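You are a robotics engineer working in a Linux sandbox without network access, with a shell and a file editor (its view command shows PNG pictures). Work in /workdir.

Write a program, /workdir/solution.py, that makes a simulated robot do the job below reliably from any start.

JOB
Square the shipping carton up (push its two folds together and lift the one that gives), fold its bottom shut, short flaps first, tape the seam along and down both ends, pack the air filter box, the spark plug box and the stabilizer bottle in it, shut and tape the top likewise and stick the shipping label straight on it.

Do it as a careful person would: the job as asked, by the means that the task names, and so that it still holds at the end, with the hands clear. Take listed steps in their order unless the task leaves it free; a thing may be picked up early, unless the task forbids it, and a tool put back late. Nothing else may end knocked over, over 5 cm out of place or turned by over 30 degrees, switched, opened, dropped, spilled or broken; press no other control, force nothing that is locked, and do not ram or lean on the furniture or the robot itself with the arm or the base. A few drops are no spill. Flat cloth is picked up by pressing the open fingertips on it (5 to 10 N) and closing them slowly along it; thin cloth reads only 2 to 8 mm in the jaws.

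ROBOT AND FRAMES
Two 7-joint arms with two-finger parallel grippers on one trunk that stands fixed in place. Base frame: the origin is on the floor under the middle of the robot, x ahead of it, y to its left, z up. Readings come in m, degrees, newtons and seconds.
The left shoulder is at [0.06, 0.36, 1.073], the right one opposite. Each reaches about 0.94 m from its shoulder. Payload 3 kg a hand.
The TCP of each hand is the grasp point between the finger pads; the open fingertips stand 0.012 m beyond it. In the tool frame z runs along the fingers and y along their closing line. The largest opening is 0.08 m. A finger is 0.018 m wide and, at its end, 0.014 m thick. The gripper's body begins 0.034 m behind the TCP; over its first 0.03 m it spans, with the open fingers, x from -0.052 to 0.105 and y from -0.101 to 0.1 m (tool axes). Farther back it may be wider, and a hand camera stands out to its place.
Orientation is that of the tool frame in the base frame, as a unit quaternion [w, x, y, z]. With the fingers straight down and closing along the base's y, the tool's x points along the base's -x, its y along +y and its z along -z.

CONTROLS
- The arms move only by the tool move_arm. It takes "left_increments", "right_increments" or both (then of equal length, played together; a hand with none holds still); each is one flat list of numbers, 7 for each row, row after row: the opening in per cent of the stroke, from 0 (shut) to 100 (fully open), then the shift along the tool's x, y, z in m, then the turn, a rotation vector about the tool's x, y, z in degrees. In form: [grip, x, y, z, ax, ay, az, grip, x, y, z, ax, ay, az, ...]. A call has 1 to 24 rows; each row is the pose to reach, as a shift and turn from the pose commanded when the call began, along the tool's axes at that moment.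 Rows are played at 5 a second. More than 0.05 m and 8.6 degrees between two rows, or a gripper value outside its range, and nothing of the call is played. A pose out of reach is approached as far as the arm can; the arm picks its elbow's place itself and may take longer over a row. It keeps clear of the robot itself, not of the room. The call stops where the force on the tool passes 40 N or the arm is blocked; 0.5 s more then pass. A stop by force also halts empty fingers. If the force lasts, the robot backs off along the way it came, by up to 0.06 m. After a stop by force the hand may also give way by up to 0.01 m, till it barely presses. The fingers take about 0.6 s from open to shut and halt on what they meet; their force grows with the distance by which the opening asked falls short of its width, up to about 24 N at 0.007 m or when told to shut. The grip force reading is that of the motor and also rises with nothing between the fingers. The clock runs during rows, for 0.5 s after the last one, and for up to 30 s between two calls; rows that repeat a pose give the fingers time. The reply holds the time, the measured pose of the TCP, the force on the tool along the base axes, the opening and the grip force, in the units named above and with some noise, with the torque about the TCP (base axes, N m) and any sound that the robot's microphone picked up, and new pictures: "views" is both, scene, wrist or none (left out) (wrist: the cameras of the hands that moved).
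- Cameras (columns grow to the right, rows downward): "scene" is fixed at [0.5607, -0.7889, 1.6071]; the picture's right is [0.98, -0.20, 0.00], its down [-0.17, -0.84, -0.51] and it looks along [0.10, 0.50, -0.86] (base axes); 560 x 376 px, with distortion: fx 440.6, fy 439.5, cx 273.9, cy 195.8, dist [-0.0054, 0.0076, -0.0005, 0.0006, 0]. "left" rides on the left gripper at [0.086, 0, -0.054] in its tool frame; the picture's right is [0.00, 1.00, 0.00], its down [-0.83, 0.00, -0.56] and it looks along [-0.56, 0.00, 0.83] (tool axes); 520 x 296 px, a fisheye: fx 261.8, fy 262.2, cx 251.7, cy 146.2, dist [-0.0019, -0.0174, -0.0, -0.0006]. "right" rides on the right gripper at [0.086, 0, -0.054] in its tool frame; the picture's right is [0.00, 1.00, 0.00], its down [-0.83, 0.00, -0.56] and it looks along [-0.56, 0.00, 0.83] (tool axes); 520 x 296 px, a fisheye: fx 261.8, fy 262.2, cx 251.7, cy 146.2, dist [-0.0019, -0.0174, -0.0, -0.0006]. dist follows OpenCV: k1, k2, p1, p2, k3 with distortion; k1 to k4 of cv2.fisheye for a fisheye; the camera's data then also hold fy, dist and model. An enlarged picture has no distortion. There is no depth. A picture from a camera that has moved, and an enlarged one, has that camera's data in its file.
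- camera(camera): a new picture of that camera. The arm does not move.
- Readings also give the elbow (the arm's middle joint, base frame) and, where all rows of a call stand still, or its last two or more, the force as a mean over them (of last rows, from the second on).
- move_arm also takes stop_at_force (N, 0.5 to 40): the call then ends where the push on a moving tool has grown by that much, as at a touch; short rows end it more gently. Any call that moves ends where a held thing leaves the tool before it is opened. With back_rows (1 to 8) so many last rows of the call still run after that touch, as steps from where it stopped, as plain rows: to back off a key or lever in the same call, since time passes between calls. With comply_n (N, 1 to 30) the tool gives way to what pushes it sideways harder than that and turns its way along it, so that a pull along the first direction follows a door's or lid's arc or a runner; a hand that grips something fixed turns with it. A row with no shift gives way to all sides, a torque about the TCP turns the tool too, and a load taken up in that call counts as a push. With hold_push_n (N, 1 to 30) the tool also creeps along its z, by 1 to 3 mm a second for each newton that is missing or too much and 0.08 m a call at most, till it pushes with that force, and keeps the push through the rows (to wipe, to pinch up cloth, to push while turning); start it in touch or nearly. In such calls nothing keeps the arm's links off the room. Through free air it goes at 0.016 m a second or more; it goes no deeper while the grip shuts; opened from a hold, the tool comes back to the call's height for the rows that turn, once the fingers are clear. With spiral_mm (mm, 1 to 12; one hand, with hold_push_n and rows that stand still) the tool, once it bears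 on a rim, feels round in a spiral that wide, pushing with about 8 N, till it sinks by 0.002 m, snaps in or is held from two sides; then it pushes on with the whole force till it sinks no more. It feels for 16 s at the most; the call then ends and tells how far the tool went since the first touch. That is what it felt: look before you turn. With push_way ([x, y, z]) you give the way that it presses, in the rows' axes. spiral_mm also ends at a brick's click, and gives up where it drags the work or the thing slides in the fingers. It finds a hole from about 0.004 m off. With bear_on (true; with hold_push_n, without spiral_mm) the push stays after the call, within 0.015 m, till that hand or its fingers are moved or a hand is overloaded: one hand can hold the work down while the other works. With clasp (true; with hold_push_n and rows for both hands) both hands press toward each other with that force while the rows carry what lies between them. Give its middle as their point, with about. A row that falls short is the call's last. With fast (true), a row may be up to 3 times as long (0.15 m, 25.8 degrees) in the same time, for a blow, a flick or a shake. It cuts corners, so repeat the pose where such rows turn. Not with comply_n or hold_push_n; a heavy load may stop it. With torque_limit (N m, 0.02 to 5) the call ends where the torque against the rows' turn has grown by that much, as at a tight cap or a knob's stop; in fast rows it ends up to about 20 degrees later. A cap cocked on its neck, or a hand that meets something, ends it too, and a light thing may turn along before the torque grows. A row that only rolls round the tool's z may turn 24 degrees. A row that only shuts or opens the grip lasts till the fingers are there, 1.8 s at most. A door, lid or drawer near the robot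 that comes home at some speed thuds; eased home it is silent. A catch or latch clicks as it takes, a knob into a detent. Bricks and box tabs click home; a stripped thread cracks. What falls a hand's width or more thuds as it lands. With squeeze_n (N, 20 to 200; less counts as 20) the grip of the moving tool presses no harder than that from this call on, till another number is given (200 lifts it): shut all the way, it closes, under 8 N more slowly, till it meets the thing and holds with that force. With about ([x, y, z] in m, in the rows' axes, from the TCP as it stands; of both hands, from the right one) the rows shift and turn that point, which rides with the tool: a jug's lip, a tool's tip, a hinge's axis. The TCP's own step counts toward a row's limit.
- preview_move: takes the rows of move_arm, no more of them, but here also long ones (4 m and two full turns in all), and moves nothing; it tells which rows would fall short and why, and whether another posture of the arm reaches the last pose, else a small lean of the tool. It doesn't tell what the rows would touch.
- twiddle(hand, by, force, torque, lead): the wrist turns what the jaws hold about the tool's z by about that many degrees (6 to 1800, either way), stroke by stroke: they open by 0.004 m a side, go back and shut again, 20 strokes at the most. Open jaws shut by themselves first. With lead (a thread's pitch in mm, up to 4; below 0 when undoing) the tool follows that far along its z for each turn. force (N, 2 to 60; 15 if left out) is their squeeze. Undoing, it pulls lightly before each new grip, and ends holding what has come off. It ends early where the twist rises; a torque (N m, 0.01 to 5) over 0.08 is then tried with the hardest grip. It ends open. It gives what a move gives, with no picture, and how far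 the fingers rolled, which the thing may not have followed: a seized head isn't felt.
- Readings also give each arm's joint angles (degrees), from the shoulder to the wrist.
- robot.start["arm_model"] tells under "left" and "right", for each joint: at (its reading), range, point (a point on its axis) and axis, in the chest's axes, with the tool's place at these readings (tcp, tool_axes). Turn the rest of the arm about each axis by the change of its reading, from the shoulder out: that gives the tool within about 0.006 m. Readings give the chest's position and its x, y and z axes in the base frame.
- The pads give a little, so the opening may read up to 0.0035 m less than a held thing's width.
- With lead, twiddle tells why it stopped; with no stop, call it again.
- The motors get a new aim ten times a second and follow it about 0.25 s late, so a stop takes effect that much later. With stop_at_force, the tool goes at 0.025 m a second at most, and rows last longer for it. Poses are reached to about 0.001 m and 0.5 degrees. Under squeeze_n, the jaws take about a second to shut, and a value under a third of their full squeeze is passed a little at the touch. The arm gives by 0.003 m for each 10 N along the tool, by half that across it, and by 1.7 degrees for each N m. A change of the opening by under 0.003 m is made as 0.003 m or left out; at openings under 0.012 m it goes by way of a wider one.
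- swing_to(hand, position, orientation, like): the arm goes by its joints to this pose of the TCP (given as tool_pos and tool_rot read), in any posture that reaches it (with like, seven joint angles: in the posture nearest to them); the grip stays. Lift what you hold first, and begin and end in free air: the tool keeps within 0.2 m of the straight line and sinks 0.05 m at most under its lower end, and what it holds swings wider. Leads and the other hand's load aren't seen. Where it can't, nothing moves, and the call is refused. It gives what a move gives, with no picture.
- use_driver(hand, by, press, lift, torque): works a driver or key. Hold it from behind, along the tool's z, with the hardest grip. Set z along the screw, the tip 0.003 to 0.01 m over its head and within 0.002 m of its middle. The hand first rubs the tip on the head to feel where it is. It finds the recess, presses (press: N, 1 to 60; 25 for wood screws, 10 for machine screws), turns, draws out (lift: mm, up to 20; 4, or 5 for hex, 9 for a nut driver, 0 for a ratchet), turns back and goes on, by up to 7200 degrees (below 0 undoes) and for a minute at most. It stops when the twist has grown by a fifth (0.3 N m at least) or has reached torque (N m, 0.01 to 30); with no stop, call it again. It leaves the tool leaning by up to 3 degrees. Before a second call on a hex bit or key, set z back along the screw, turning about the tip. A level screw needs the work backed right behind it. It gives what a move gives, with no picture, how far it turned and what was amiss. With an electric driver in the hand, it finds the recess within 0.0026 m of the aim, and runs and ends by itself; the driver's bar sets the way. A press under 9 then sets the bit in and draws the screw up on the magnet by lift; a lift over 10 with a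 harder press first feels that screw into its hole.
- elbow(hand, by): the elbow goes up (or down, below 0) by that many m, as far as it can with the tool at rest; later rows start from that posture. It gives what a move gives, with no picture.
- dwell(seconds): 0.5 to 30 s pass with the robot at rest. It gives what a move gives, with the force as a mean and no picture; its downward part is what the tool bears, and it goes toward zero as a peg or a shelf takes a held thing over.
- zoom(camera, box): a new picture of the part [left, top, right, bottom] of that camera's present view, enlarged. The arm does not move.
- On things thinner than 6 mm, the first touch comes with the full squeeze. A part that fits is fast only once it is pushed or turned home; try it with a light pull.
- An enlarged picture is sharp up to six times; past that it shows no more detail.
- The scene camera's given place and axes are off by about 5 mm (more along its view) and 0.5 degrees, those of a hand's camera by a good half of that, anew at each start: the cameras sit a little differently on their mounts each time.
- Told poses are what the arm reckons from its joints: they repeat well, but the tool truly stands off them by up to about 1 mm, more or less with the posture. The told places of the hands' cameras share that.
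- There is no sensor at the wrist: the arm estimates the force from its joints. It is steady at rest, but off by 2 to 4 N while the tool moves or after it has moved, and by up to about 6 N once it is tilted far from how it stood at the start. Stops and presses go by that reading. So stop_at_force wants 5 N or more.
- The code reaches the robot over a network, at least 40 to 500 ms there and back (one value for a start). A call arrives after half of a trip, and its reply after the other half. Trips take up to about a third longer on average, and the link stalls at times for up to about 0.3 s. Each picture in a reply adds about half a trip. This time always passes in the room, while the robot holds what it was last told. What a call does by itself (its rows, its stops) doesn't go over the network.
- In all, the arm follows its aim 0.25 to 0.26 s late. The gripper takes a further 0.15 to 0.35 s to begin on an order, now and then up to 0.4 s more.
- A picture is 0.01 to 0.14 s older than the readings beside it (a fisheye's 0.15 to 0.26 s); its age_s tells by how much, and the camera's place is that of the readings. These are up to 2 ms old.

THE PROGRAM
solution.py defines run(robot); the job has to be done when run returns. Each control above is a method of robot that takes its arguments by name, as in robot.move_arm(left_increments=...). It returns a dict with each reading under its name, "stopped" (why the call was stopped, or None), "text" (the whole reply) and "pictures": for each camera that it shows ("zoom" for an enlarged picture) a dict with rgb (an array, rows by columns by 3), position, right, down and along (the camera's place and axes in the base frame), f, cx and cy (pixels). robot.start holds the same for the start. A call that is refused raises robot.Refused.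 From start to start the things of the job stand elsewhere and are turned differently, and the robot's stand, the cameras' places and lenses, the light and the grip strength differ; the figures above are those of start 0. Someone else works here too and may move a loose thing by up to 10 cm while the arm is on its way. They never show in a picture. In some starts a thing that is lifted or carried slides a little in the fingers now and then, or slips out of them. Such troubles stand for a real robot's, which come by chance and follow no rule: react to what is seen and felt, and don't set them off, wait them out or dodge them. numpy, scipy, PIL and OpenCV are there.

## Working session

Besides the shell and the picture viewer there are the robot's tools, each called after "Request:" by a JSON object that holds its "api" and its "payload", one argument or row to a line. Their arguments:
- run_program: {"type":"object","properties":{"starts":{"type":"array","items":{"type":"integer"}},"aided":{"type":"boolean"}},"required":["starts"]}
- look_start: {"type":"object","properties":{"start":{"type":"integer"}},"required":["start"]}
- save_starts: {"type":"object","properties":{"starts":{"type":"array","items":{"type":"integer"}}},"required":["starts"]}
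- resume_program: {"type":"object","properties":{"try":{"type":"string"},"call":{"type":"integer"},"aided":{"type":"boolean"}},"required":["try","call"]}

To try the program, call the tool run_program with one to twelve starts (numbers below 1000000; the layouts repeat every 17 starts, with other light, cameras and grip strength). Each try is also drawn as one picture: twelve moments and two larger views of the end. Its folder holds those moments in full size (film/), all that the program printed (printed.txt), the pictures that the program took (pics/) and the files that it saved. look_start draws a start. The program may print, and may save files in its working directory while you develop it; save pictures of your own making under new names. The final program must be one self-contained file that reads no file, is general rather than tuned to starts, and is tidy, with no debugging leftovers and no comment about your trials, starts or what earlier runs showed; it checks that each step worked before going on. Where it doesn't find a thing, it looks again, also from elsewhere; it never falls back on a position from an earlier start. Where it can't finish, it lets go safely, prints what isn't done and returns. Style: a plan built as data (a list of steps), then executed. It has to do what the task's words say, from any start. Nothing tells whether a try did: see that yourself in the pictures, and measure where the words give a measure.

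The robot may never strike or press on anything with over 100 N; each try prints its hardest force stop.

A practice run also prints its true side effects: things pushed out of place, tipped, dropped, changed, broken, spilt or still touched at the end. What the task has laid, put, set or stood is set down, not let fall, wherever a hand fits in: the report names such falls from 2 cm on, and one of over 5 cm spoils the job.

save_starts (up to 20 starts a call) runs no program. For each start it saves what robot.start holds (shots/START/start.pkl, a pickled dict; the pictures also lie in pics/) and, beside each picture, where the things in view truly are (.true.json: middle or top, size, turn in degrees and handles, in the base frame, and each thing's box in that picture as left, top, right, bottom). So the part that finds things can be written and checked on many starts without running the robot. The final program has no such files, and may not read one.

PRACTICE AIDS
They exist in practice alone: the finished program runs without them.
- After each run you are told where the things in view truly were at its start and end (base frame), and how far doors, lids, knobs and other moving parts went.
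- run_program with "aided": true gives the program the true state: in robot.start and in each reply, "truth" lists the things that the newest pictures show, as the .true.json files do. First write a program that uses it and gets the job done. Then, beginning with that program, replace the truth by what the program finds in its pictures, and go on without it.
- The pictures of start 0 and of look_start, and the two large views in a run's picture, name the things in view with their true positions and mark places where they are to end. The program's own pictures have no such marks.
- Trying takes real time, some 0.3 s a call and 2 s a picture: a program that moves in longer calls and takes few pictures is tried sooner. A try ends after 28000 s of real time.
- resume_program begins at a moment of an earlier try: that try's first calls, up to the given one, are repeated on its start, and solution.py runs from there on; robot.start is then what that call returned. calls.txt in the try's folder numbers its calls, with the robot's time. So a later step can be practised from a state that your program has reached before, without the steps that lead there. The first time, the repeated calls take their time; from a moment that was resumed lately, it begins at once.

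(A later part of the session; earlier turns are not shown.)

```bash
cd /workdir; ls -R runs | head -60; cat runs/002_start0/calls.txt; head -c 1500 runs/002_start0/printed.txt; python3 - <<'E'
import cv2,glob,numpy as np
fs=sorted(glob.glob('runs/002_start0/pics/*zoom*.png'))
ims=[cv2.resize(cv2.imread(f),(560,375)) for f in fs]
ims+= [np.zeros_like(ims[0])]*(9-len(ims))
cv2.imwrite('v/a.png',np.vstack([np.hstack(ims[r*3:r*3+3]) for r in range(3)]))
E
```

```text
runs:
002_start0

runs/002_start0:
calls.txt
film
film.png
pics
printed.txt
solution.py

runs/002_start0/film:
00_0s.png
01_0s.png
02_0s.png
03_1s.png
04_1s.png
05_1s.png
06_1s.png
07_1s.png
08_1s.png
09_1s.png
10_1s.png
11_1s.png

runs/002_start0/pics:
000_left.json
000_left.png
000_right.json
000_right.png
000_scene.json
000_scene.png
001_zoom.json
001_zoom.png
002_zoom.json
002_zoom.png
003_zoom.json
003_zoom.png
004_zoom.json
004_zoom.png
005_zoom.json
005_zoom.png
006_zoom.json
006_zoom.png
007_zoom.json
007_zoom.png
008_zoom.json
008_zoom.png
1 0.1 s zoom
2 0.2 s zoom
3 0.3 s zoom
4 0.4 s zoom
5 0.6 s zoom
6 0.7 s zoom
7 0.8 s zoom
8 0.9 s zoom
/workdir/runs/002_start0 3.13.15 (main, Aug  5 2026, 12:25:43) [GCC 15.3.0]
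['Refused', 'start']
2.67 times; it has an f, cx and cy of its own
{'position': array([ 0.5607, -0.7889,  1.6071]), 'right': array([ 0.9792, -0.2028,  0.    ]), 'down': array([-0.1746, -0.8433, -0.5083]), 'along': array([ 0.1031,  0.4977, -0.8612]), 'f': 1178.0, 'cx': -217.5, 'cy': 524.7, 'age_s': 0.091, 'rgb': (375, 560, 3)}
3.40 times; it has an f, cx and cy of its own
{'position': array([ 0.5607, -0.7889,  1.6071]), 'right': array([ 0.9792, -0.2028,  0.    ]), 'down': array([-0.1746, -0.8433, -0.5083]), 'along': array([ 0.1031,  0.4977, -0.8612]), 'f': 1500.1, 'cx': -251.5, 'cy': 429.2, 'age_s': 0.077, 'rgb': (375, 560, 3)}
2.88 times; it has an f, cx and cy of its own
{'position': array([ 0.5607, -0.7889,  1.6071]), 'right': array([ 0.9792, -0.2028,  0.    ]), 'down': array([-0.1746, -0.8433, -0.5083]), 'along': array([ 0.1031,  0.4977, -0.8612]), 'f': 1268.8, 'cx': -288.9, 'cy': 363.0, 'age_s': 0.074, 'rgb': (375, 560, 3)}
3.74 times; it has an f, cx and cy of its own
{'position': array([ 0.5607, -0.7889,  1.6071]), 'right': array([ 0.9792, -0.2028,  0.    ]), 'down': array([-0.1746, -0.8433, -0.5083]), 'along': array([ 0.1031,  0.4977, -0.8612]), 'f': 1649.1, 'cx': -379.2, 'cy': 209.3, 'age_s': 0.06, 'rgb': (375, 560, 3)}
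3.50 times; it has an f, cx and cy of its own
{'position': array([ 0.5607, -0.7889,  1.6071]), 'right': array([ 0.9792, -0.2028,  0.    ]), 'down': array([-0.1746, -0.8433, -0.
```

View /workdir/v/a.png

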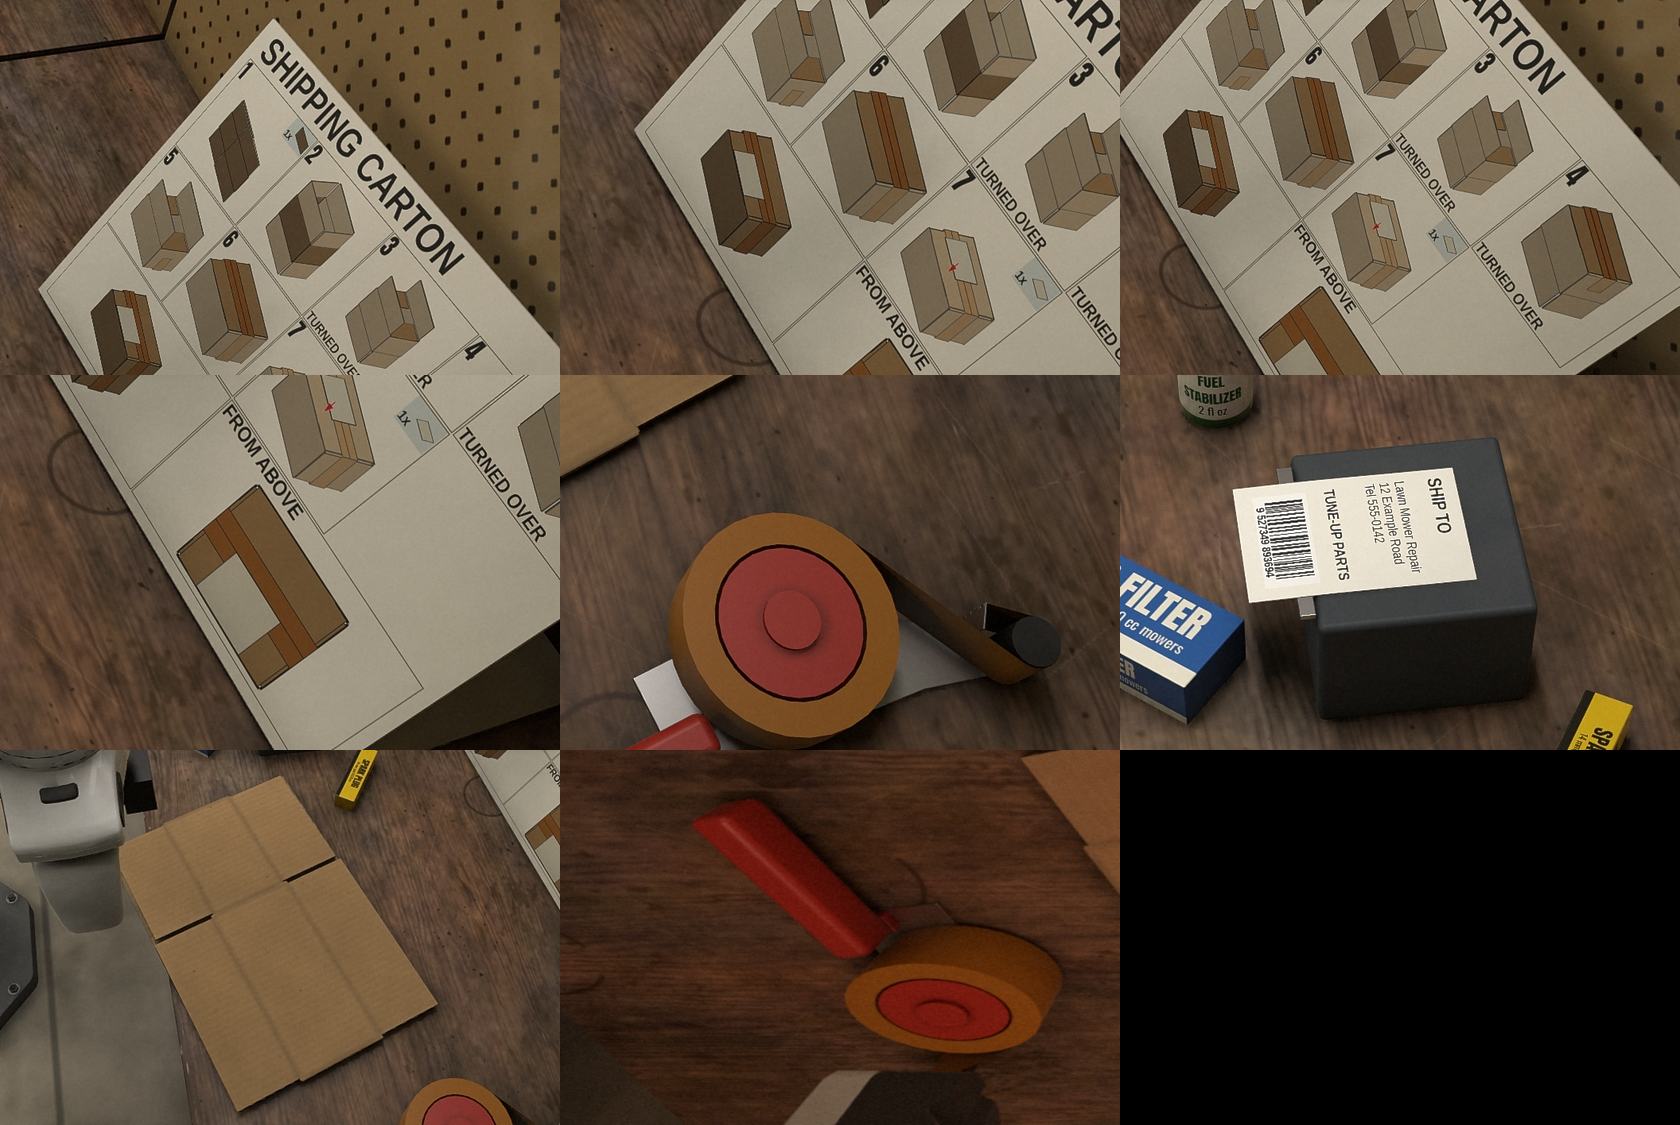

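```bash
cd /workdir; mkdir -p dev; cat > dev/lib.py <<'E'
import numpy as np, cv2
from scipy.spatial.transform import Rotation as Rot, Slerp
np.set_printoptions(precision=4, suppress=True, linewidth=160)
X,Y,Z=np.eye(3)
def unit(v): v=np.asarray(v,float); return v/np.linalg.norm(v)
def rot(axis,deg): return Rot.from_rotvec(unit(axis)*np.radians(deg)).as_matrix()
def q2R(q): return Rot.from_quat([q[1],q[2],q[3],q[0]]).as_matrix()
def R2q(R): q=Rot.from_matrix(R).as_quat(); return [float(q[3]),float(q[0]),float(q[1]),float(q[2])]
def aim(z,x):
    z=unit(z); x=np.asarray(x,float); x=unit(x-z*(x@z)); return np.column_stack([x,np.cross(z,x),z])
def ang(A,B): return np.degrees(np.linalg.norm(Rot.from_matrix(A.T@B).as_rotvec()))
DOWN=aim(-Z,-X)
def project(pic,P):
    d=np.atleast_2d(P)-pic['position']; c=np.stack([d@pic['right'],d@pic['down'],d@pic['along']],-1)
    f=pic['f']; fy=pic.get('fy',f); m=pic.get('model')
    if m=='fisheye':
        r=np.hypot(c[...,0],c[...,1])+1e-12; th=np.arctan2(r,c[...,2]); k=pic['dist']
        td=th*(1+k[0]*th**2+k[1]*th**4+k[2]*th**6+k[3]*th**8); x=c[...,0]*td/r; y=c[...,1]*td/r
    else:
        x=c[...,0]/c[...,2]; y=c[...,1]/c[...,2]
        if m=='radial':
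            k1,k2,p1,p2,k3=pic['dist']; r2=x*x+y*y; s=1+k1*r2+k2*r2**2+k3*r2**3
            x,y=x*s+2*p1*x*y+p2*(r2+2*x*x),y*s+p1*(r2+2*y*y)+2*p2*x*y
    return np.stack([f*x+pic['cx'],fy*y+pic['cy']],-1)
def ray(pic,uv):
    uv=np.atleast_2d(np.asarray(uv,float)); f=pic['f']; fy=pic.get('fy',f); m=pic.get('model')
    x=(uv[:,0]-pic['cx'])/f; y=(uv[:,1]-pic['cy'])/fy; z=np.ones_like(x)
    if m=='fisheye':
        td=np.hypot(x,y)+1e-12; th=td.copy(); k=pic['dist']
        for _ in range(12): th=td/(1+k[0]*th**2+k[1]*th**4+k[2]*th**6+k[3]*th**8)
        x,y,z=x/td*np.sin(th),y/td*np.sin(th),np.cos(th)
    elif m=='radial':
        k1,k2,p1,p2,k3=pic['dist']; x0,y0=x.copy(),y.copy()
        for _ in range(8):
            r2=x*x+y*y; s=1+k1*r2+k2*r2**2+k3*r2**3
            x,y=(x0-2*p1*x*y-p2*(r2+2*x*x))/s,(y0-p1*(r2+2*y*y)-2*p2*x*y)/s
    d=np.outer(x,pic['right'])+np.outer(y,pic['down'])+np.outer(z,pic['along'])
    return d/np.linalg.norm(d,axis=1,keepdims=True)
def on_plane(pic,uv,p0,n=Z):
    if np.isscalar(p0): p0=Z*p0
    d=ray(pic,uv); t=((p0-pic['position'])@n)/(d@n); return pic['position']+d*t[:,None]
def loadpic(path):
    import json
    path=path.replace('.png','').replace('.json','')
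    p={k:(np.array(v) if isinstance(v,list) else v) for k,v in json.load(open(path+'.json')).items()}
    p['rgb']=cv2.imread(path+'.png')[...,::-1].copy(); return p
def tri(obs):
    A=np.zeros((3,3)); b=np.zeros(3)
    for pic,uv in obs:
        d=ray(pic,uv)[0]; M=np.eye(3)-np.outer(d,d); A+=M; b+=M@pic['position']
    return np.linalg.solve(A,b)
class Bot:
    def __init__(s,robot):
        s.r=robot; s.last=robot.start; s.cmd={}; s.grip={}; s.truth={}; s.n=0
        for h in('left','right'):
            s.cmd[h]=s.pose(h); s.grip[h]=min(100,round(s.last[h+'_finger_gap']/0.0008)) if h+'_finger_gap' in s.last else 100
        s.take(robot.start)
    def take(s,r):
        if 'left_tool_pos' in r or 'right_tool_pos' in r: s.last={**s.last,**r}
        t=r.get('truth')
        if t:
            if isinstance(t,dict): t=t.get('things',[])
            for x in t: s.truth[x['name'].replace('shipping carton ','')]=x
        return r
    def pose(s,h): return np.array(s.last[h+'_tool_pos'],float),q2R(s.last[h+'_tool_rot'])
    def force(s,h): return np.array(s.last[h+'_ft_force'])
    def q(s,h): return np.array(s.last[h+'_joint angles'])
    def show(s,tag=''):
        o=f"{tag} t={s.last['clock']:.1f}"
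        for h in('left','right'):
            p,R=s.pose(h); o+=f" | {h[0]} {p} e{np.linalg.norm(p-s.cmd[h][0])*1000:.0f}/{ang(R,s.cmd[h][1]):.0f} F{np.round(s.force(h),1)} g{s.last[h+'_finger_gap']*1000:.1f}"
        if s.last.get('stopped'): o+=' STOP '+str(s.last['stopped'])
        print(o)
    def play(s,paths,**kw):
        """paths: {hand: [(p,R,grip)...]} one entry per row"""
        n=max(len(v) for v in paths.values()); views=kw.pop('views','none')
        paths={h:v+[v[-1]]*(n-len(v)) for h,v in paths.items()}
        nc=-(-n//24); per=-(-n//nc)
        for a in range(0,n,per):
            args={}
            for h,v in paths.items():
                p0,R0=s.cmd[h]; rows=[]
                for p,R,g in v[a:a+per]:
                    rows+=[float(g),*map(float,R0.T@(p-p0)),*map(float,np.degrees(Rot.from_matrix(R0.T@R).as_rotvec()))]
                args[h+'_increments']=rows
            r=s.take(s.r.move_arm(**args,views=views if a+per>=n else 'none',**kw)); s.n+=1
            for h,v in paths.items():
                p,R,g=v[min(a+per,n)-1]; s.grip[h]=g; pm,Rm=s.pose(h)
                if r['stopped'] or 'hold_push_n' in kw or 'comply_n' in kw or np.linalg.norm(pm-p)>0.012 or ang(R,Rm)>5:
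                    if not r['stopped']: print('  resync',h,pm-p,round(ang(R,Rm),1),r['text'].split('\n')[0][:200])
                    s.cmd[h]=(pm,Rm)
                else: s.cmd[h]=(p,R)
            if r['stopped']: break
        return r
    def move(s,left=None,right=None,step=0.04,turn=8,hold=0,**kw):
        """each: waypoint or list of waypoints (p,R,grip); None keeps"""
        W={h:(w if isinstance(w,list) else [w]) for h,w in(('left',left),('right',right)) if w is not None}
        m=max(len(w) for w in W.values()); cur={h:(*s.cmd[h],s.grip[h]) for h in W}; paths={h:[] for h in W}
        for i in range(m):
            nx={}
            for h,w in W.items():
                t=tuple(w[min(i,len(w)-1)]); t=t+(None,)*(3-len(t))
                nx[h]=tuple(c if v is None else (np.asarray(v,float) if j<2 else v) for j,(v,c) in enumerate(zip(t,cur[h])))
            n=max(1,*[int(np.ceil(max(np.linalg.norm(nx[h][0]-cur[h][0])/step,ang(nx[h][1],cur[h][1])/turn)-1e-6)) for h in W])
            for h in W:
                rv=Rot.from_matrix(cur[h][1].T@nx[h][1]).as_rotvec()
                for k in range(1,n+1):
                    paths[h].append((cur[h][0]+(nx[h][0]-cur[h][0])*k/n,cur[h][1]@Rot.from_rotvec(rv*k/n).as_matrix(),nx[h][2]))
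            cur=nx
        for h in W: paths[h]+=[paths[h][-1]]*hold
        return s.play(paths,**kw)
    def swing(s,h,p,R,like=None):
        kw={} if like is None else {'like':[float(v) for v in like]}
        r=s.take(s.r.swing_to(hand=h,position=[float(v) for v in p],orientation=R2q(R),**kw)); s.cmd[h]=(np.array(p,float),R) if not r['stopped'] else s.pose(h); return r
    def cam(s,c): return s.take(s.r.camera(camera=c))['pictures'][c]
    def zoom(s,c,box): return s.take(s.r.zoom(camera=c,box=[int(v) for v in box]))['pictures']['zoom']
    def look(s,P,rad,scene):
        uv=project(scene,P)[0]; k=scene['f']*rad/np.linalg.norm(np.asarray(P)-scene['position'])
        return s.zoom('scene',[max(0,uv[0]-1.49*k),max(0,uv[1]-k),min(560,uv[0]+1.49*k),min(376,uv[1]+k)])
    def dwell(s,t): return s.take(s.r.dwell(seconds=t))
    def angles(s):
        return ' '.join(f"{''.join(w[0] for w in n.split())}={t['now']:.0f}" for n,t in sorted(s.truth.items()) if 'now' in t)
E
cat > dev/mont.py <<'E'
import sys,glob,cv2,numpy as np
# mont.py run pattern [cols] [width] [from] [to]
run=glob.glob(f'/workdir/runs/{sys.argv[1]}*')[0]; pat=sys.argv[2] if len(sys.argv)>2 else ''
cols=int(sys.argv[3]) if len(sys.argv)>3 else 3; w=int(sys.argv[4]) if len(sys.argv)>4 else 560
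fs=sorted(f for p in pat.split(',') for f in glob.glob(f'{run}/pics/*{p}*.png')) if pat!='film' else sorted(glob.glob(f'{run}/film/*.png'))
fs=fs[int(sys.argv[5]) if len(sys.argv)>5 else 0:int(sys.argv[6]) if len(sys.argv)>6 else None]
h=w*376//560; ims=[]
for f in fs:
    im=cv2.imread(f); k=min(w/im.shape[1],h/im.shape[0]); im=cv2.resize(im,None,fx=k,fy=k,interpolation=cv2.INTER_AREA if k<1 else cv2.INTER_CUBIC)[:h,:w]
    g=np.percentile(im,97); im=np.clip(im*min(2.0,max(1,215/max(g,1))),0,255).astype(np.uint8)
    o=np.zeros((h,w,3),np.uint8); o[:im.shape[0],:im.shape[1]]=im; cv2.putText(o,f.split('/')[-1][:-4],(3,14),0,0.45,(0,255,255),1); ims.append(o)
while len(ims)%cols: ims.append(np.zeros((h,w,3),np.uint8))
cv2.imwrite('/workdir/v/a.png',np.vstack([np.hstack(ims[i:i+cols]) for i in range(0,len(ims),cols)])); print(len(fs))
E
cat > solution.py <<'E'
import sys,time; sys.path.insert(0,'/workdir/dev')
from lib import *
def run(robot):
    b=Bot(robot); t=time.time()
    print(type(robot.start.get('truth')))
    # card from the right hand
    r=b.move(right=([0.72,-0.25,1.05],aim([1,0,-0.05],Z*1.0+X*0)@np.eye(3)) if 0 else ([0.70,-0.27,0.98],rot(Y,-20)@DOWN),views='wrist'); b.show(); print(r['text'],time.time()-t)
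    b.zoom('right',[130,20,390,200])
    # gun from above, several sides
    for p,R in (([0.74,-0.70,0.95],DOWN),([0.86,-0.70,0.98],rot(Y,10)@DOWN),([0.72,-0.62,0.90],rot(Z,-70)@DOWN),([0.72,-0.80,0.90],rot(Z,60)@DOWN)):
        b.move(right=(p,R),views='wrist'); b.show(); print(b.q('right'),time.time()-t)
        b.zoom('right',[130,20,390,200])
    # left hand in front of the scene camera
    sc=robot.start['pictures']['scene']
    b.move(right=([0.5,-0.70,1.0],DOWN))
    a=sc['along']
    for R in (aim(sc['down'],sc['right']*-1),aim(sc['down'],-a)):
        b.move(left=([0.62,-0.15,0.95],R,100)); b.show(); b.look(b.cmd['left'][0]-R[:,2]*0.05,0.14,sc)
E
```

```text
(no output)
```

Request:
{"api": "run_program", "payload": {
  "starts": [16],
  "aided": true
}}

```text
start 16: the program ran to its end; ended at 24 s after 15 calls; force stops 0; side effects: none; picture: runs/003_start16/film.png
truly, at the start (base frame, m): shipping carton middle [0.71, -0.23, 0.742], turned -90.0 degrees; air filter box middle [0.631, 0.077, 0.756], turned -9.0 degrees; shipping carton inside top [0.665, -0.23, 0.818], turned -90.0 degrees; spark plug box middle [0.626, -0.032, 0.753], turned -31.0 degrees; stabilizer bottle middle [0.76, 0.157, 0.779], turned -172.0 degrees; shipping label middle [0.85, 0.025, 0.815], turned -90.0 degrees; shipping carton back bottom flap middle [0.621, -0.38, 0.751], turned to 0.0 degrees (shut 90.0, open 0.0); shipping carton right bottom flap middle [0.625, -0.415, 0.744], turned to -0.0 degrees (shut 90.0, open 0.0); shipping carton front bottom flap middle [0.621, -0.23, 0.742], turned to 0.0 degrees (shut 90.0, open 0.0); shipping carton left bottom flap middle [0.625, -0.195, 0.748], turned to 0.0 degrees (shut 90.0, open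 0.0); shipping carton back wall middle [0.71, -0.38, 0.751], turned to 178.0 degrees (shut 90.0, open 0.0); shipping carton right wall middle [0.71, -0.415, 0.744], turned to 2.0 degrees (shut 90.0, open 0.0); pawl block middle [0.69, 0.515, 0.748], turned -90.0 degrees; label feeder middle [0.876, 0.025, 0.777], turned -90.0 degrees; shipping carton left wall middle [0.71, -0.195, 0.748], turned to 2.0 degrees (shut 90.0, open 0.0); scrap tray middle [0.83, 0.485, 0.755], turned -90.0 degrees
truly, at the end (base frame, m): shipping carton middle [0.71, -0.23, 0.742], turned -90.0 degrees; air filter box middle [0.631, 0.077, 0.756], turned -9.0 degrees; shipping carton inside top [0.665, -0.23, 0.818], turned -90.0 degrees; spark plug box middle [0.626, -0.032, 0.753], turned -31.0 degrees; stabilizer bottle middle [0.76, 0.157, 0.779], turned -172.0 degrees; shipping label middle [0.85, 0.025, 0.815], turned -90.0 degrees; shipping carton left bottom flap middle [0.625, -0.195, 0.748], turned to 0.0 degrees (shut 90.0, open 0.0); shipping carton front bottom flap middle [0.621, -0.23, 0.742], turned to 0.0 degrees (shut 90.0, open 0.0); shipping carton left wall middle [0.71, -0.195, 0.748], turned to 2.0 degrees (shut 90.0, open 0.0); shipping carton left top flap middle [0.795, -0.195, 0.748], turned to 0.0 degrees (shut 90.0, open 0.0); shipping carton front top flap middle [0.799, -0.23, 0.742], turned to 0.0 degrees (shut 90.0, open 0.0); shipping carton back bottom flap middle [0.621, -0.38, 0.751], turned to 0.0 degrees (shut 90.0, open 0.0); shipping carton back wall middle [0.71, -0.38, 0.751], turned to 178.0 degrees (shut 90.0, open 0.0); shipping carton right bottom flap middle [0.625, -0.415, 0.744], turned to -0.0 degrees (shut 90.0, open 0.0); shipping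 carton right wall middle [0.71, -0.415, 0.744], turned to 2.0 degrees (shut 90.0, open 0.0); shipping carton back top flap middle [0.799, -0.38, 0.751], turned to 0.0 degrees (shut 90.0, open 0.0)
truly, parts that move: shipping carton back bottom flap turns from 90 (shut) to 0 (open) degrees: 0 at the start, 0 to 0 on the way, 0 at the end; shipping carton right bottom flap turns from 90 (shut) to 0 (open) degrees: -0 at the start, -0 to -0 on the way, -0 at the end; shipping carton front bottom flap turns from 90 (shut) to 0 (open) degrees: 0 at the start, 0 to 0 on the way, 0 at the end; shipping carton left bottom flap turns from 90 (shut) to 0 (open) degrees: 0 at the start, 0 to 0 on the way, 0 at the end; shipping carton back wall turns from 90 (shut) to 0 (open) degrees: 178 at the start, 178 to 178 on the way, 178 at the end; shipping carton right wall turns from 90 (shut) to 0 (open) degrees: 2 at the start, 2 to 2 on the way, 2 at the end; shipping carton left wall turns from 90 (shut) to 0 (open) degrees: 2 at the start, 2 to 2 on the way, 2 at the end; shipping carton front top flap turns from 90 (shut) to 0 (open) degrees: 0 at the start, 0 to 0 on the way, 0 at the end
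<class 'list'>
 t=1.8 | l [0.6546 0.2396 1.0569] e0/0 F[ 0.4 -2.7 -0.5] g80.1 | r [ 0.7005 -0.2694  0.9798] e1/1 F[-2.1  0.1  3. ] g80.1
clock: 1.8
left_tool_pos: [0.6546, 0.2396, 1.0569]
left_tool_rot: [0.0, 0.0, 1.0, 0.0]
left_ft_force: [0.4, -2.7, -0.5]
left_ft_torque: [0.3, 0.18, -0.03]
left_finger_gap: 0.0801
left_grasp_force: 0.0
left_joint angles: [6.9, 10.8, 4.9, 106.7, -1.0, 62.5, 12.2]
left_elbow: [0.1979, 0.3359, 1.3679]
right_tool_pos: [0.7005, -0.2694, 0.9798]
right_tool_rot: [0.169, 0.002, 0.986, 0.0]
right_ft_force: [-2.1, 0.1, 3.0]
right_ft_torque: [0.02, 0.07, 0.0]
right_finger_gap: 0.0801
right_grasp_force: 0.2
right_joint angles: [5.3, 15.5, 2.9, 118.9, -7.8, 26.5, 14.6]
right_elbow: [0.2229, -0.341, 1.3559]
right joints allow a turn about the tool's z of: [150.0, -250.0]
chest position: [-0.0003, -0.0, 1.0731]
chest axes: [[1.0, 0.0, 0.0002], [0.0, 1.0, -0.0001], [-0.0002, 0.0001, 1.0]] 1.357647180557251
 t=5.0 | l [0.6549 0.24   1.0568] e0/0 F[-1.4 -1.   0.9] g80.1 | r [ 0.7397 -0.6997  0.95  ] e0/0 F[ 0.6 -1.2  1.2] g80.1
[-24.7  46.5  -3.   66.5   2.5  66.9 -28. ] 3.708488702774048
  resync right [-0.0848  0.0002 -0.0212] 7.3 clock: 6.8
 t=6.8 | l [0.6548 0.24   1.0566] e0/0 F[-0.3 -0.9  0.6] g80.1 | r [ 0.7752 -0.6998  0.9588] e0/0 F[-1.9 -1.3  1.7] g80.1
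[-24.2  66.7  -3.2  28.6   1.8  87.2 -25.7] 5.396873950958252
 t=9.7 | l [0.6548 0.2397 1.0567] e0/0 F[ 1.3 -0.8  0.4] g80.1 | r [ 0.7188 -0.62    0.9   ] e1/0 F[-0.2 -0.6  2.6] g80.1
[-10.6  39.6 -13.6  87.5  10.4  54.2  42.9] 7.466110706329346
 t=14.2 | l [0.6547 0.2398 1.0567] e0/0 F[-0.2  0.2  0.6] g80.1 | r [ 0.719  -0.7997  0.9003] e1/0 F[-0.7  0.5  1.5] g80.1
[-37.1  60.7   7.   48.9  -6.6  71.  -91.7] 10.264003992080688
 t=19.9 | l [ 0.6206 -0.1501  0.9507] e1/0 F[0.7 0.8 1.1] g80.1 | r [ 0.4992 -0.6993  1.0006] e1/0 F[-0.5 -1.4  2.8] g80.1
 t=23.4 | l [ 0.6205 -0.1501  0.9502] e1/0 F[ 1.4 -0.5 -0.6] g80.1 | r [ 0.4993 -0.6996  1.0003] e1/0 F[-0.1 -1.9  3.1] g80.1
```

```bash
cd /workdir; python3 dev/mont.py 003 '' 3 560 3
```

```text
12
```

View /workdir/v/a.png

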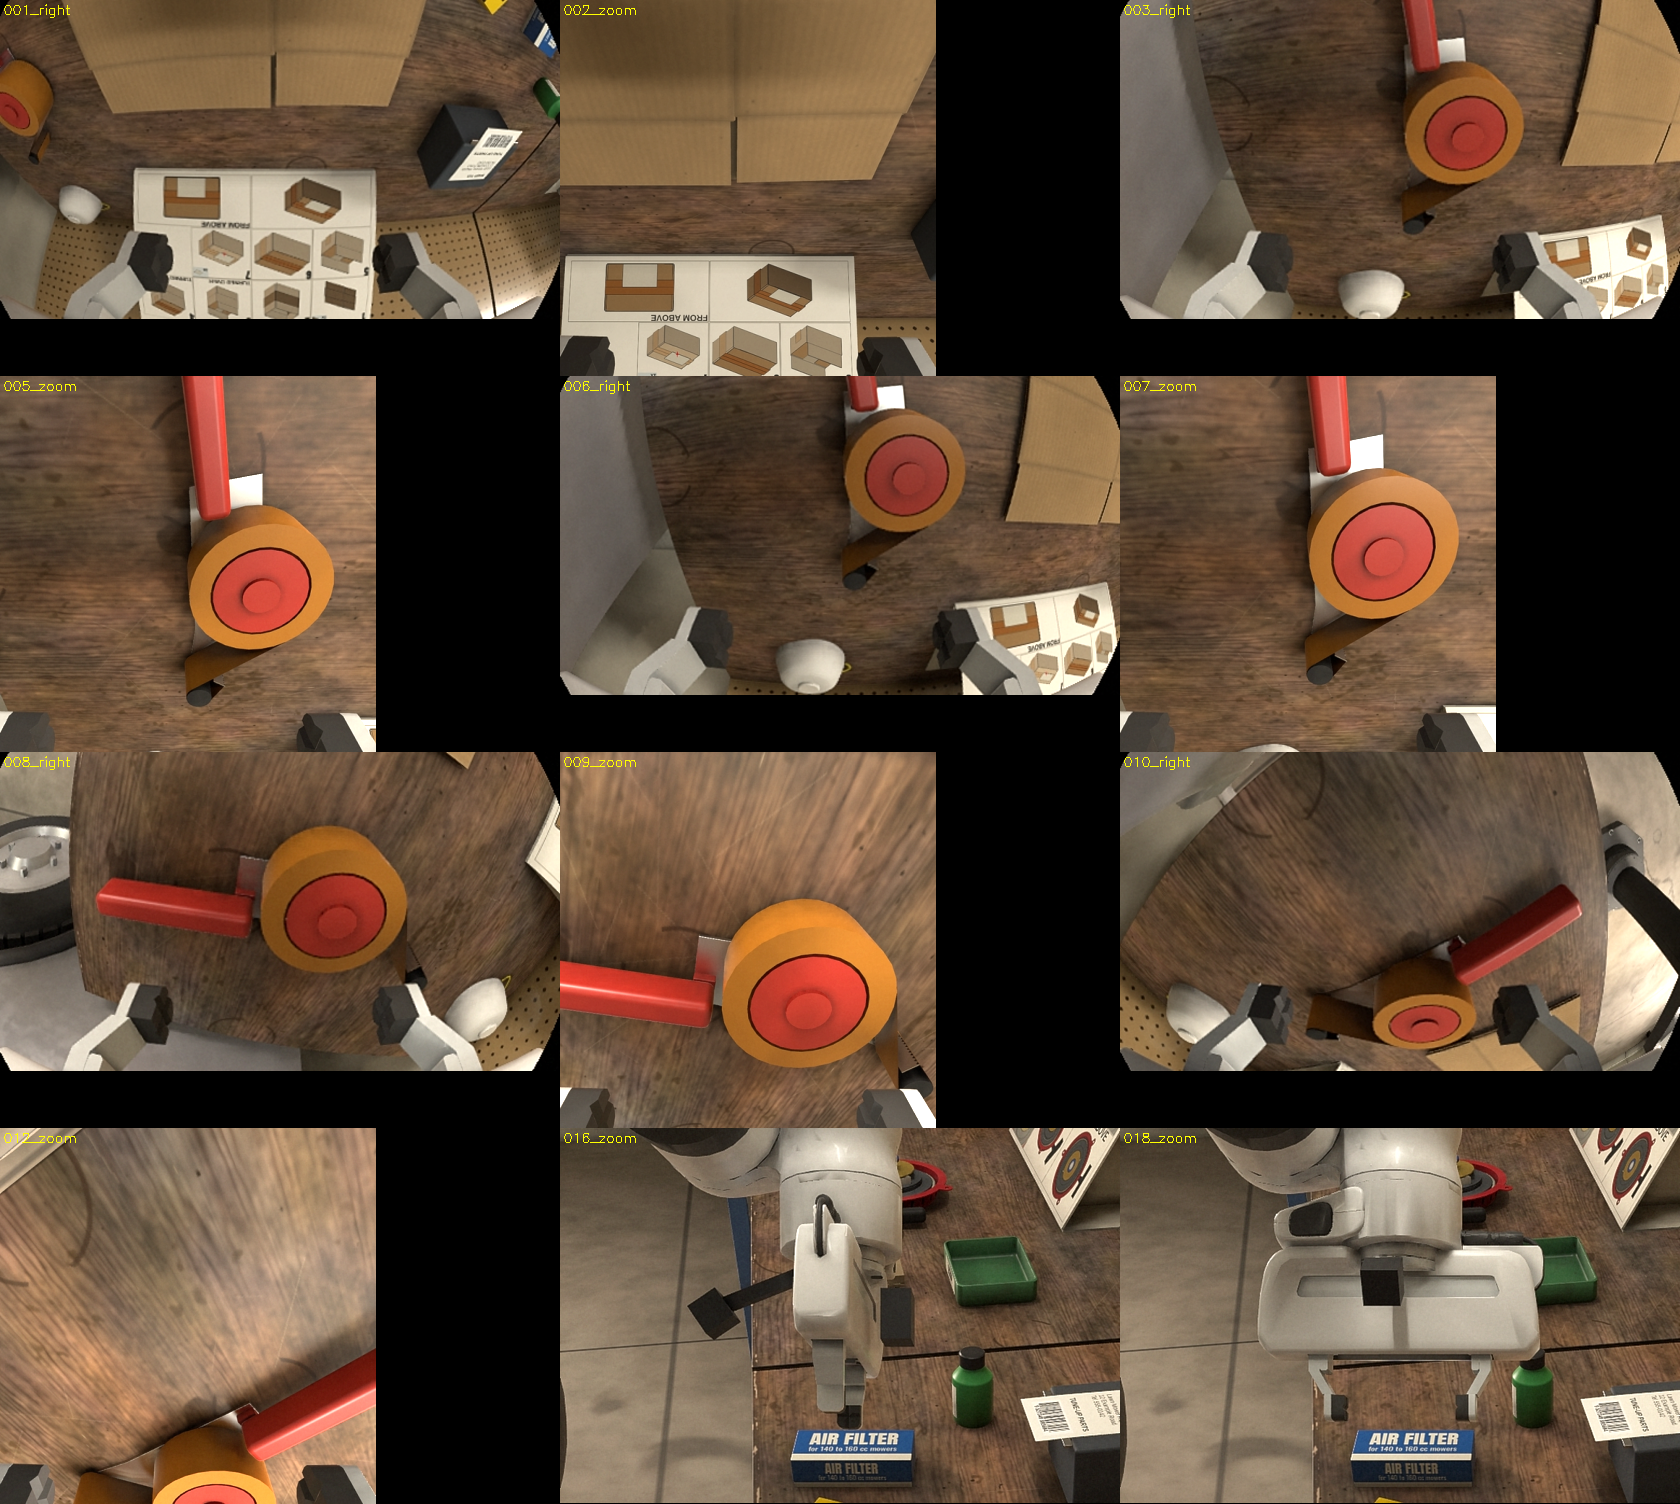

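```bash
cd /workdir; cat > dev/ortho.py <<'E'
from lib import *
def ortho(pic,o,ex,ey,w,h,res):
    """image whose centre is o, columns along ex, rows along ey"""
    u,v=np.meshgrid((np.arange(int(w/res))+.5)*res-w/2,(np.arange(int(h/res))+.5)*res-h/2)
    P=np.asarray(o)+u[...,None]*ex+v[...,None]*ey
    uv=project(pic,P.reshape(-1,3)).reshape(*u.shape,2).astype(np.float32)
    return cv2.remap(pic['rgb'],uv[...,0],uv[...,1],cv2.INTER_CUBIC)
def grid(im,w,h,res,step=0.02,o=(0,0)):
    im=im.copy()
    for k in range(-40,41):
        x=int((w/2+k*step)/res); y=int((h/2+k*step)/res)
        if 0<=x<im.shape[1]: im[::3,x]=(0,255,255); cv2.putText(im,f'{(o[0]+k*step)*1000:.0f}',(x+1,10),0,0.35,(0,255,255))
        if 0<=y<im.shape[0]: im[y,::3]=(0,255,255); cv2.putText(im,f'{(o[1]+k*step)*1000:.0f}',(1,y-1),0,0.35,(0,255,255))
    return im
def save(im,name='a'): cv2.imwrite(f'/workdir/v/{name}.png',np.ascontiguousarray(im[...,::-1]))
def bright(im): return np.clip(im*min(2.5,max(1,215/max(np.percentile(im,97),1))),0,255).astype(np.uint8)
E
cd dev; python3 - <<'E'
from ortho import *
D='/workdir/runs/003_start16/pics/'
ps={n:loadpic(D+n) for n in['005_zoom','007_zoom','009_zoom','016_zoom','018_zoom']}
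k=ps['005_zoom']['rgb'].shape[0]/376; print(ps['005_zoom']['rgb'].shape)
obs=[(ps['005_zoom'],np.array([261,596-376])*k),(ps['007_zoom'],np.array([1384-1120,556-376])*k),(ps['009_zoom'],np.array([812-560,1011-752])*k)]
print(tri(obs))
obs=[(ps['005_zoom'],np.array([198,696-376])*k),(ps['007_zoom'],np.array([1319-1120,673-376])*k)]
print(tri(obs))
sc=loadpic(D+'000_scene'); a=sc['along']
ims=[]
for n,R in (('016_zoom',aim(sc['down'],sc['right']*-1)),('018_zoom',aim(sc['down'],-a))):
    p=np.array([0.6205,-0.15,0.9505]); ex=R[:,0] if n[2]=='6' else R[:,1]
    im=ortho(ps[n],p-R[:,2]*0.06,ex,R[:,2],0.26,0.2,0.00035); ims.append(grid(bright(im),0.26,0.2,0.00035,0.02,(0,-0.06)))
save(np.hstack(ims))
E
```

```text
(520, 520, 3)
[ 0.773  -0.6324  0.7963]
[ 0.8854 -0.675   0.7933]
```

View /workdir/v/a.png

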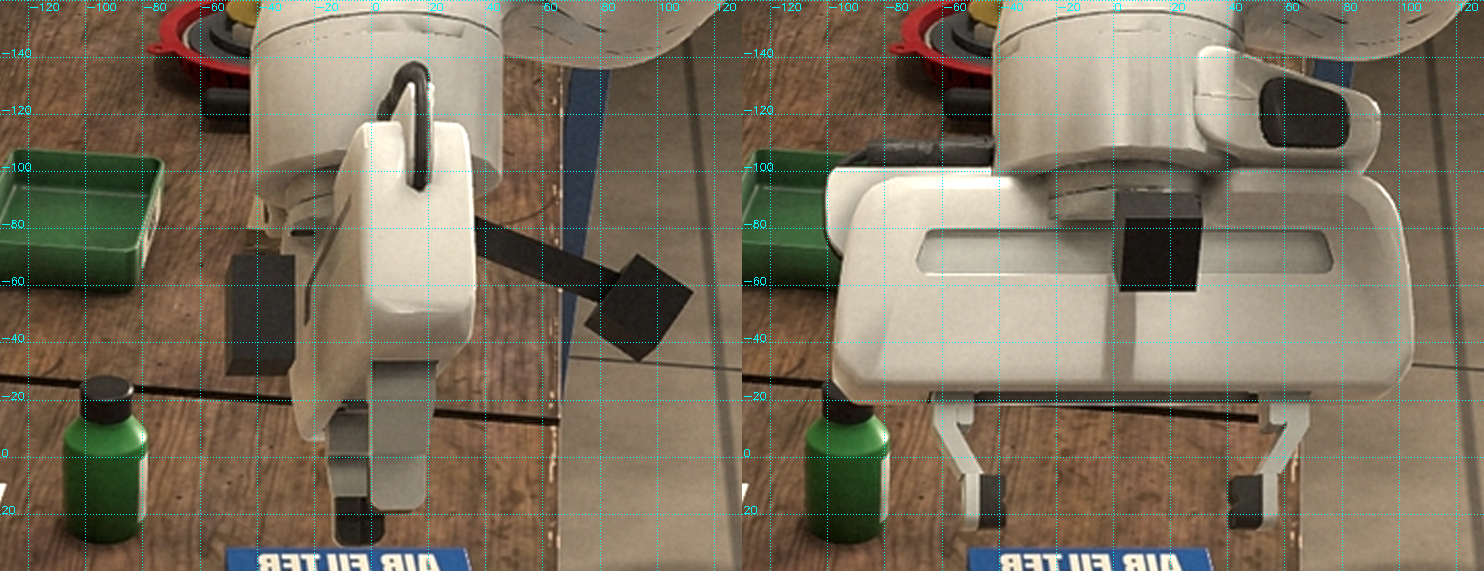

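```bash
cd /workdir/dev; python3 - <<'E'
from ortho import *
D='/workdir/runs/003_start16/pics/'
ps={n:loadpic(D+n) for n in['003_right','005_zoom','007_zoom','009_zoom','008_right']}
ims=[]
for n,z in (('007_zoom',0.795),('003_right',0.78),('008_right',0.78)):
    im=ortho(ps[n],[0.74,-0.66,z],X,-Y,0.38,0.16,0.0004); ims.append(grid(bright(im),0.38,0.16,0.0004,0.02,(0.74,0.66)))
save(np.vstack(ims))
E
```

```text
(no output)
```

View /workdir/v/a.png

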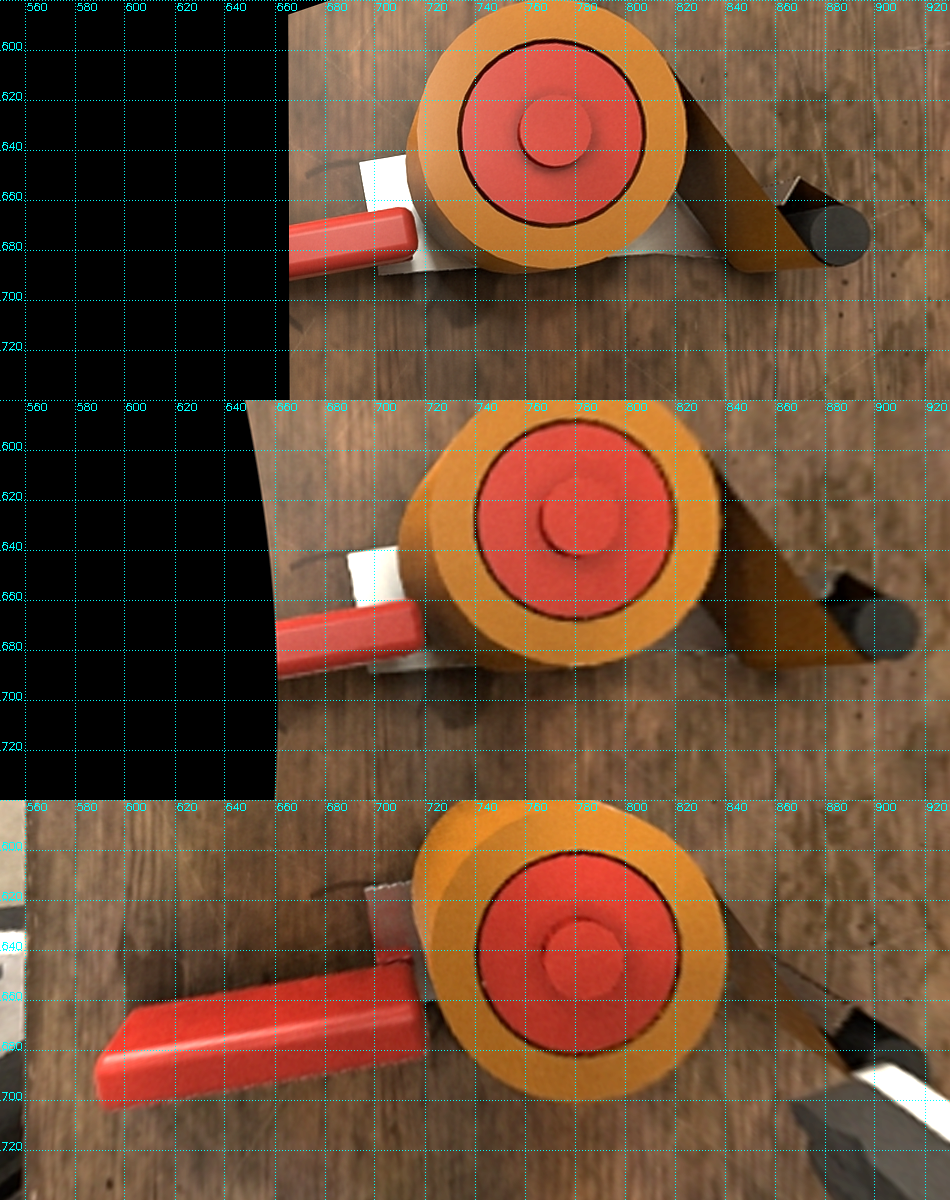

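```bash
cd /workdir; cat > solution.py <<'E'
import sys,time; sys.path.insert(0,'/workdir/dev')
from lib import *
def run(robot):
    b=Bot(robot); sc=robot.start['pictures']['scene']
    RL=aim(-Z,Y); RR=aim(-Z,-Y); x=0.71
    b.move(left=([x,-0.10,0.86],RL,80),right=([x,-0.515,0.86],RR,80))
    b.move(left=([x,-0.10,0.7545],RL),right=([x,-0.515,0.7545],RR),step=0.02,views='wrist'); b.show()
    b.move(left=([x,-0.108,0.7545],RL),right=([x,-0.500,0.7545],RR),step=0.003,hold=2,views='scene'); b.show(); print(b.angles())
    def at(a,d=0.0): a=np.radians(a); return ([x,-0.34-0.15*np.cos(a)-0.009+d,0.742+0.15*np.sin(a)+0.0073],RR)
    for A in ([2,3,4,5,6],[8,10,12,14,16,18,20],[24,28,32,36,40]):
        b.move(right=[at(a,0.003) for a in A],hold=2,views='scene'); b.show(str(A[-1])); print(b.angles(),b.truth['shipping carton']['centre'],b.truth['shipping carton']['tilt'])
    p=b.cmd['right'][0]
    b.move(right=([p[0],p[1]-0.08,p[2]+0.02],RR),step=0.01,hold=5,views='scene'); b.show(); print(b.angles())
E
```

```text
(no output)
```

Request:
{"api": "run_program", "payload": {
  "starts": [16],
  "aided": true
}}

```text
start 16: the program ran to its end; ended at 18 s after 7 calls; force stops 0; side effects: none; picture: runs/004_start16/film.png
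truly, at the start (base frame, m): shipping carton middle [0.71, -0.23, 0.742], turned -90.0 degrees; air filter box middle [0.631, 0.077, 0.756], turned -9.0 degrees; shipping carton inside top [0.665, -0.23, 0.818], turned -90.0 degrees; spark plug box middle [0.626, -0.032, 0.753], turned -31.0 degrees; stabilizer bottle middle [0.76, 0.157, 0.779], turned -172.0 degrees; shipping label middle [0.85, 0.025, 0.815], turned -90.0 degrees; shipping carton back bottom flap middle [0.621, -0.38, 0.751], turned to 0.0 degrees (shut 90.0, open 0.0); shipping carton right bottom flap middle [0.625, -0.415, 0.744], turned to -0.0 degrees (shut 90.0, open 0.0); shipping carton front bottom flap middle [0.621, -0.23, 0.742], turned to 0.0 degrees (shut 90.0, open 0.0); shipping carton left bottom flap middle [0.625, -0.195, 0.748], turned to 0.0 degrees (shut 90.0, open 0.0); shipping carton back wall middle [0.71, -0.38, 0.751], turned to 178.0 degrees (shut 90.0, open 0.0); shipping carton right wall middle [0.71, -0.415, 0.744], turned to 2.0 degrees (shut 90.0, open 0.0); pawl block middle [0.69, 0.515, 0.748], turned -90.0 degrees; label feeder middle [0.876, 0.025, 0.777], turned -90.0 degrees; shipping carton left wall middle [0.71, -0.195, 0.748], turned to 2.0 degrees (shut 90.0, open 0.0); scrap tray middle [0.83, 0.485, 0.755], turned -90.0 degrees
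truly, at the end (base frame, m): shipping carton middle [0.711, -0.227, 0.742], turned -90.0 degrees; air filter box middle [0.631, 0.077, 0.756], turned -9.0 degrees; spark plug box middle [0.626, -0.032, 0.753], turned -31.0 degrees; shipping label middle [0.85, 0.025, 0.815], turned -90.0 degrees; shipping carton left wall middle [0.711, -0.192, 0.748], turned to 2.0 degrees (shut 90.0, open 0.0); shipping carton left bottom flap middle [0.626, -0.192, 0.748], turned to 0.0 degrees (shut 90.0, open 0.0); shipping carton left top flap middle [0.796, -0.192, 0.748], turned to 0.0 degrees (shut 90.0, open 0.0); shipping carton front bottom flap middle [0.622, -0.227, 0.742], turned to 0.0 degrees (shut 90.0, open 0.0); red tape gun middle [0.739, -0.651, 0.769], turned 10.0 degrees; shipping carton front top flap middle [0.799, -0.227, 0.742], turned to 0.0 degrees (shut 90.0, open 0.0); shipping carton right wall middle [0.711, -0.412, 0.744], turned to 2.0 degrees (shut 90.0, open 0.0); shipping carton right bottom flap middle [0.626, -0.412, 0.744], turned to -0.0 degrees (shut 90.0, open 0.0); shipping carton right top flap middle [0.795, -0.412, 0.744], turned to -0.0 degrees (shut 90.0, open 0.0); shipping carton back wall middle [0.711, -0.377, 0.751], turned to 178.0 degrees (shut 90.0, open 0.0); label feeder middle [0.876, 0.025, 0.777], turned -90.0 degrees; shipping carton back bottom flap middle [0.622, -0.377, 0.751], turned to 0.0 degrees (shut 90.0, open 0.0)
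truly, parts that move: shipping carton back bottom flap turns from 90 (shut) to 0 (open) degrees: 0 at the start, 0 to 0 on the way, 0 at the end; shipping carton right bottom flap turns from 90 (shut) to 0 (open) degrees: -0 at the start, -0 to -0 on the way, -0 at the end; shipping carton front bottom flap turns from 90 (shut) to 0 (open) degrees: 0 at the start, 0 to 0 on the way, 0 at the end; shipping carton left bottom flap turns from 90 (shut) to 0 (open) degrees: 0 at the start, 0 to 0 on the way, 0 at the end; shipping carton back wall turns from 90 (shut) to 0 (open) degrees: 178 at the start, 178 to 178 on the way, 178 at the end; shipping carton right wall turns from 90 (shut) to 0 (open) degrees: 2 at the start, 2 to 2 on the way, 2 at the end; shipping carton left wall turns from 90 (shut) to 0 (open) degrees: 2 at the start, 2 to 2 on the way, 2 at the end; shipping carton left top flap turns from 90 (shut) to 0 (open) degrees: 0 at the start, 0 to 0 on the way, 0 at the end
 t=5.0 | l [ 0.7096 -0.1     0.7556] e1/0 F[-1.2 -0.1  1.4] g64.0 | r [ 0.7106 -0.5152  0.7551] e1/0 F[-0.1 -1.4  1.9] g64.0
 t=7.6 | l [ 0.7081 -0.106   0.7553] e3/0 F[ 2.   0.1 -1.2] g64.0 | r [ 0.7105 -0.5003  0.7548] e1/0 F[-2.1 -2.4  1.4] g64.0
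bbf=0 btf=0 bw=178 fbf=0 ftf=0 lbf=0 ltf=0 lw=2 rbf=-0 rtf=-0 rw=2
6 t=9.8 | l [ 0.7081 -0.1059  0.7552] e3/0 F[ 1.8  0.5 -1.1] g64.0 | r [ 0.7102 -0.4956  0.7647] e1/0 F[-0.3 -1.   0.2] g64.0
bbf=0 btf=0 bw=178 fbf=0 ftf=0 lbf=0 ltf=0 lw=2 rbf=-0 rtf=-0 rw=2 [0.711, -0.227, 0.742] 0
20 t=12.4 | l [ 0.7082 -0.1059  0.7552] e3/0 F[ 1.8  0.5 -1.2] g64.0 | r [ 0.7101 -0.4873  0.8006] e0/0 F[ 0.3 -0.3  0. ] g64.0
bbf=0 btf=0 bw=178 fbf=0 ftf=0 lbf=0 ltf=0 lw=2 rbf=-0 rtf=-0 rw=2 [0.711, -0.227, 0.742] 0
40 t=14.6 | l [ 0.7081 -0.1059  0.7552] e3/0 F[ 1.7  0.5 -1.1] g64.0 | r [ 0.7098 -0.4612  0.8457] e0/0 F[-0.6 -0.2  1.6] g64.0
bbf=0 btf=0 bw=178 fbf=0 ftf=0 lbf=0 ltf=0 lw=2 rbf=-0 rtf=-0 rw=2 [0.711, -0.227, 0.742] 0
 t=18.1 | l [ 0.7081 -0.1059  0.7552] e3/0 F[ 1.7  0.  -0.6] g64.0 | r [ 0.7098 -0.5411  0.8657] e0/0 F[-0.8  0.3  0.7] g64.0
bbf=0 btf=0 bw=178 fbf=0 ftf=0 lbf=0 ltf=0 lw=2 rbf=-0 rtf=-0 rw=2
```

```bash
cd /workdir; python3 dev/mont.py 004 '' 2 700 3 7
```

```text
4
```

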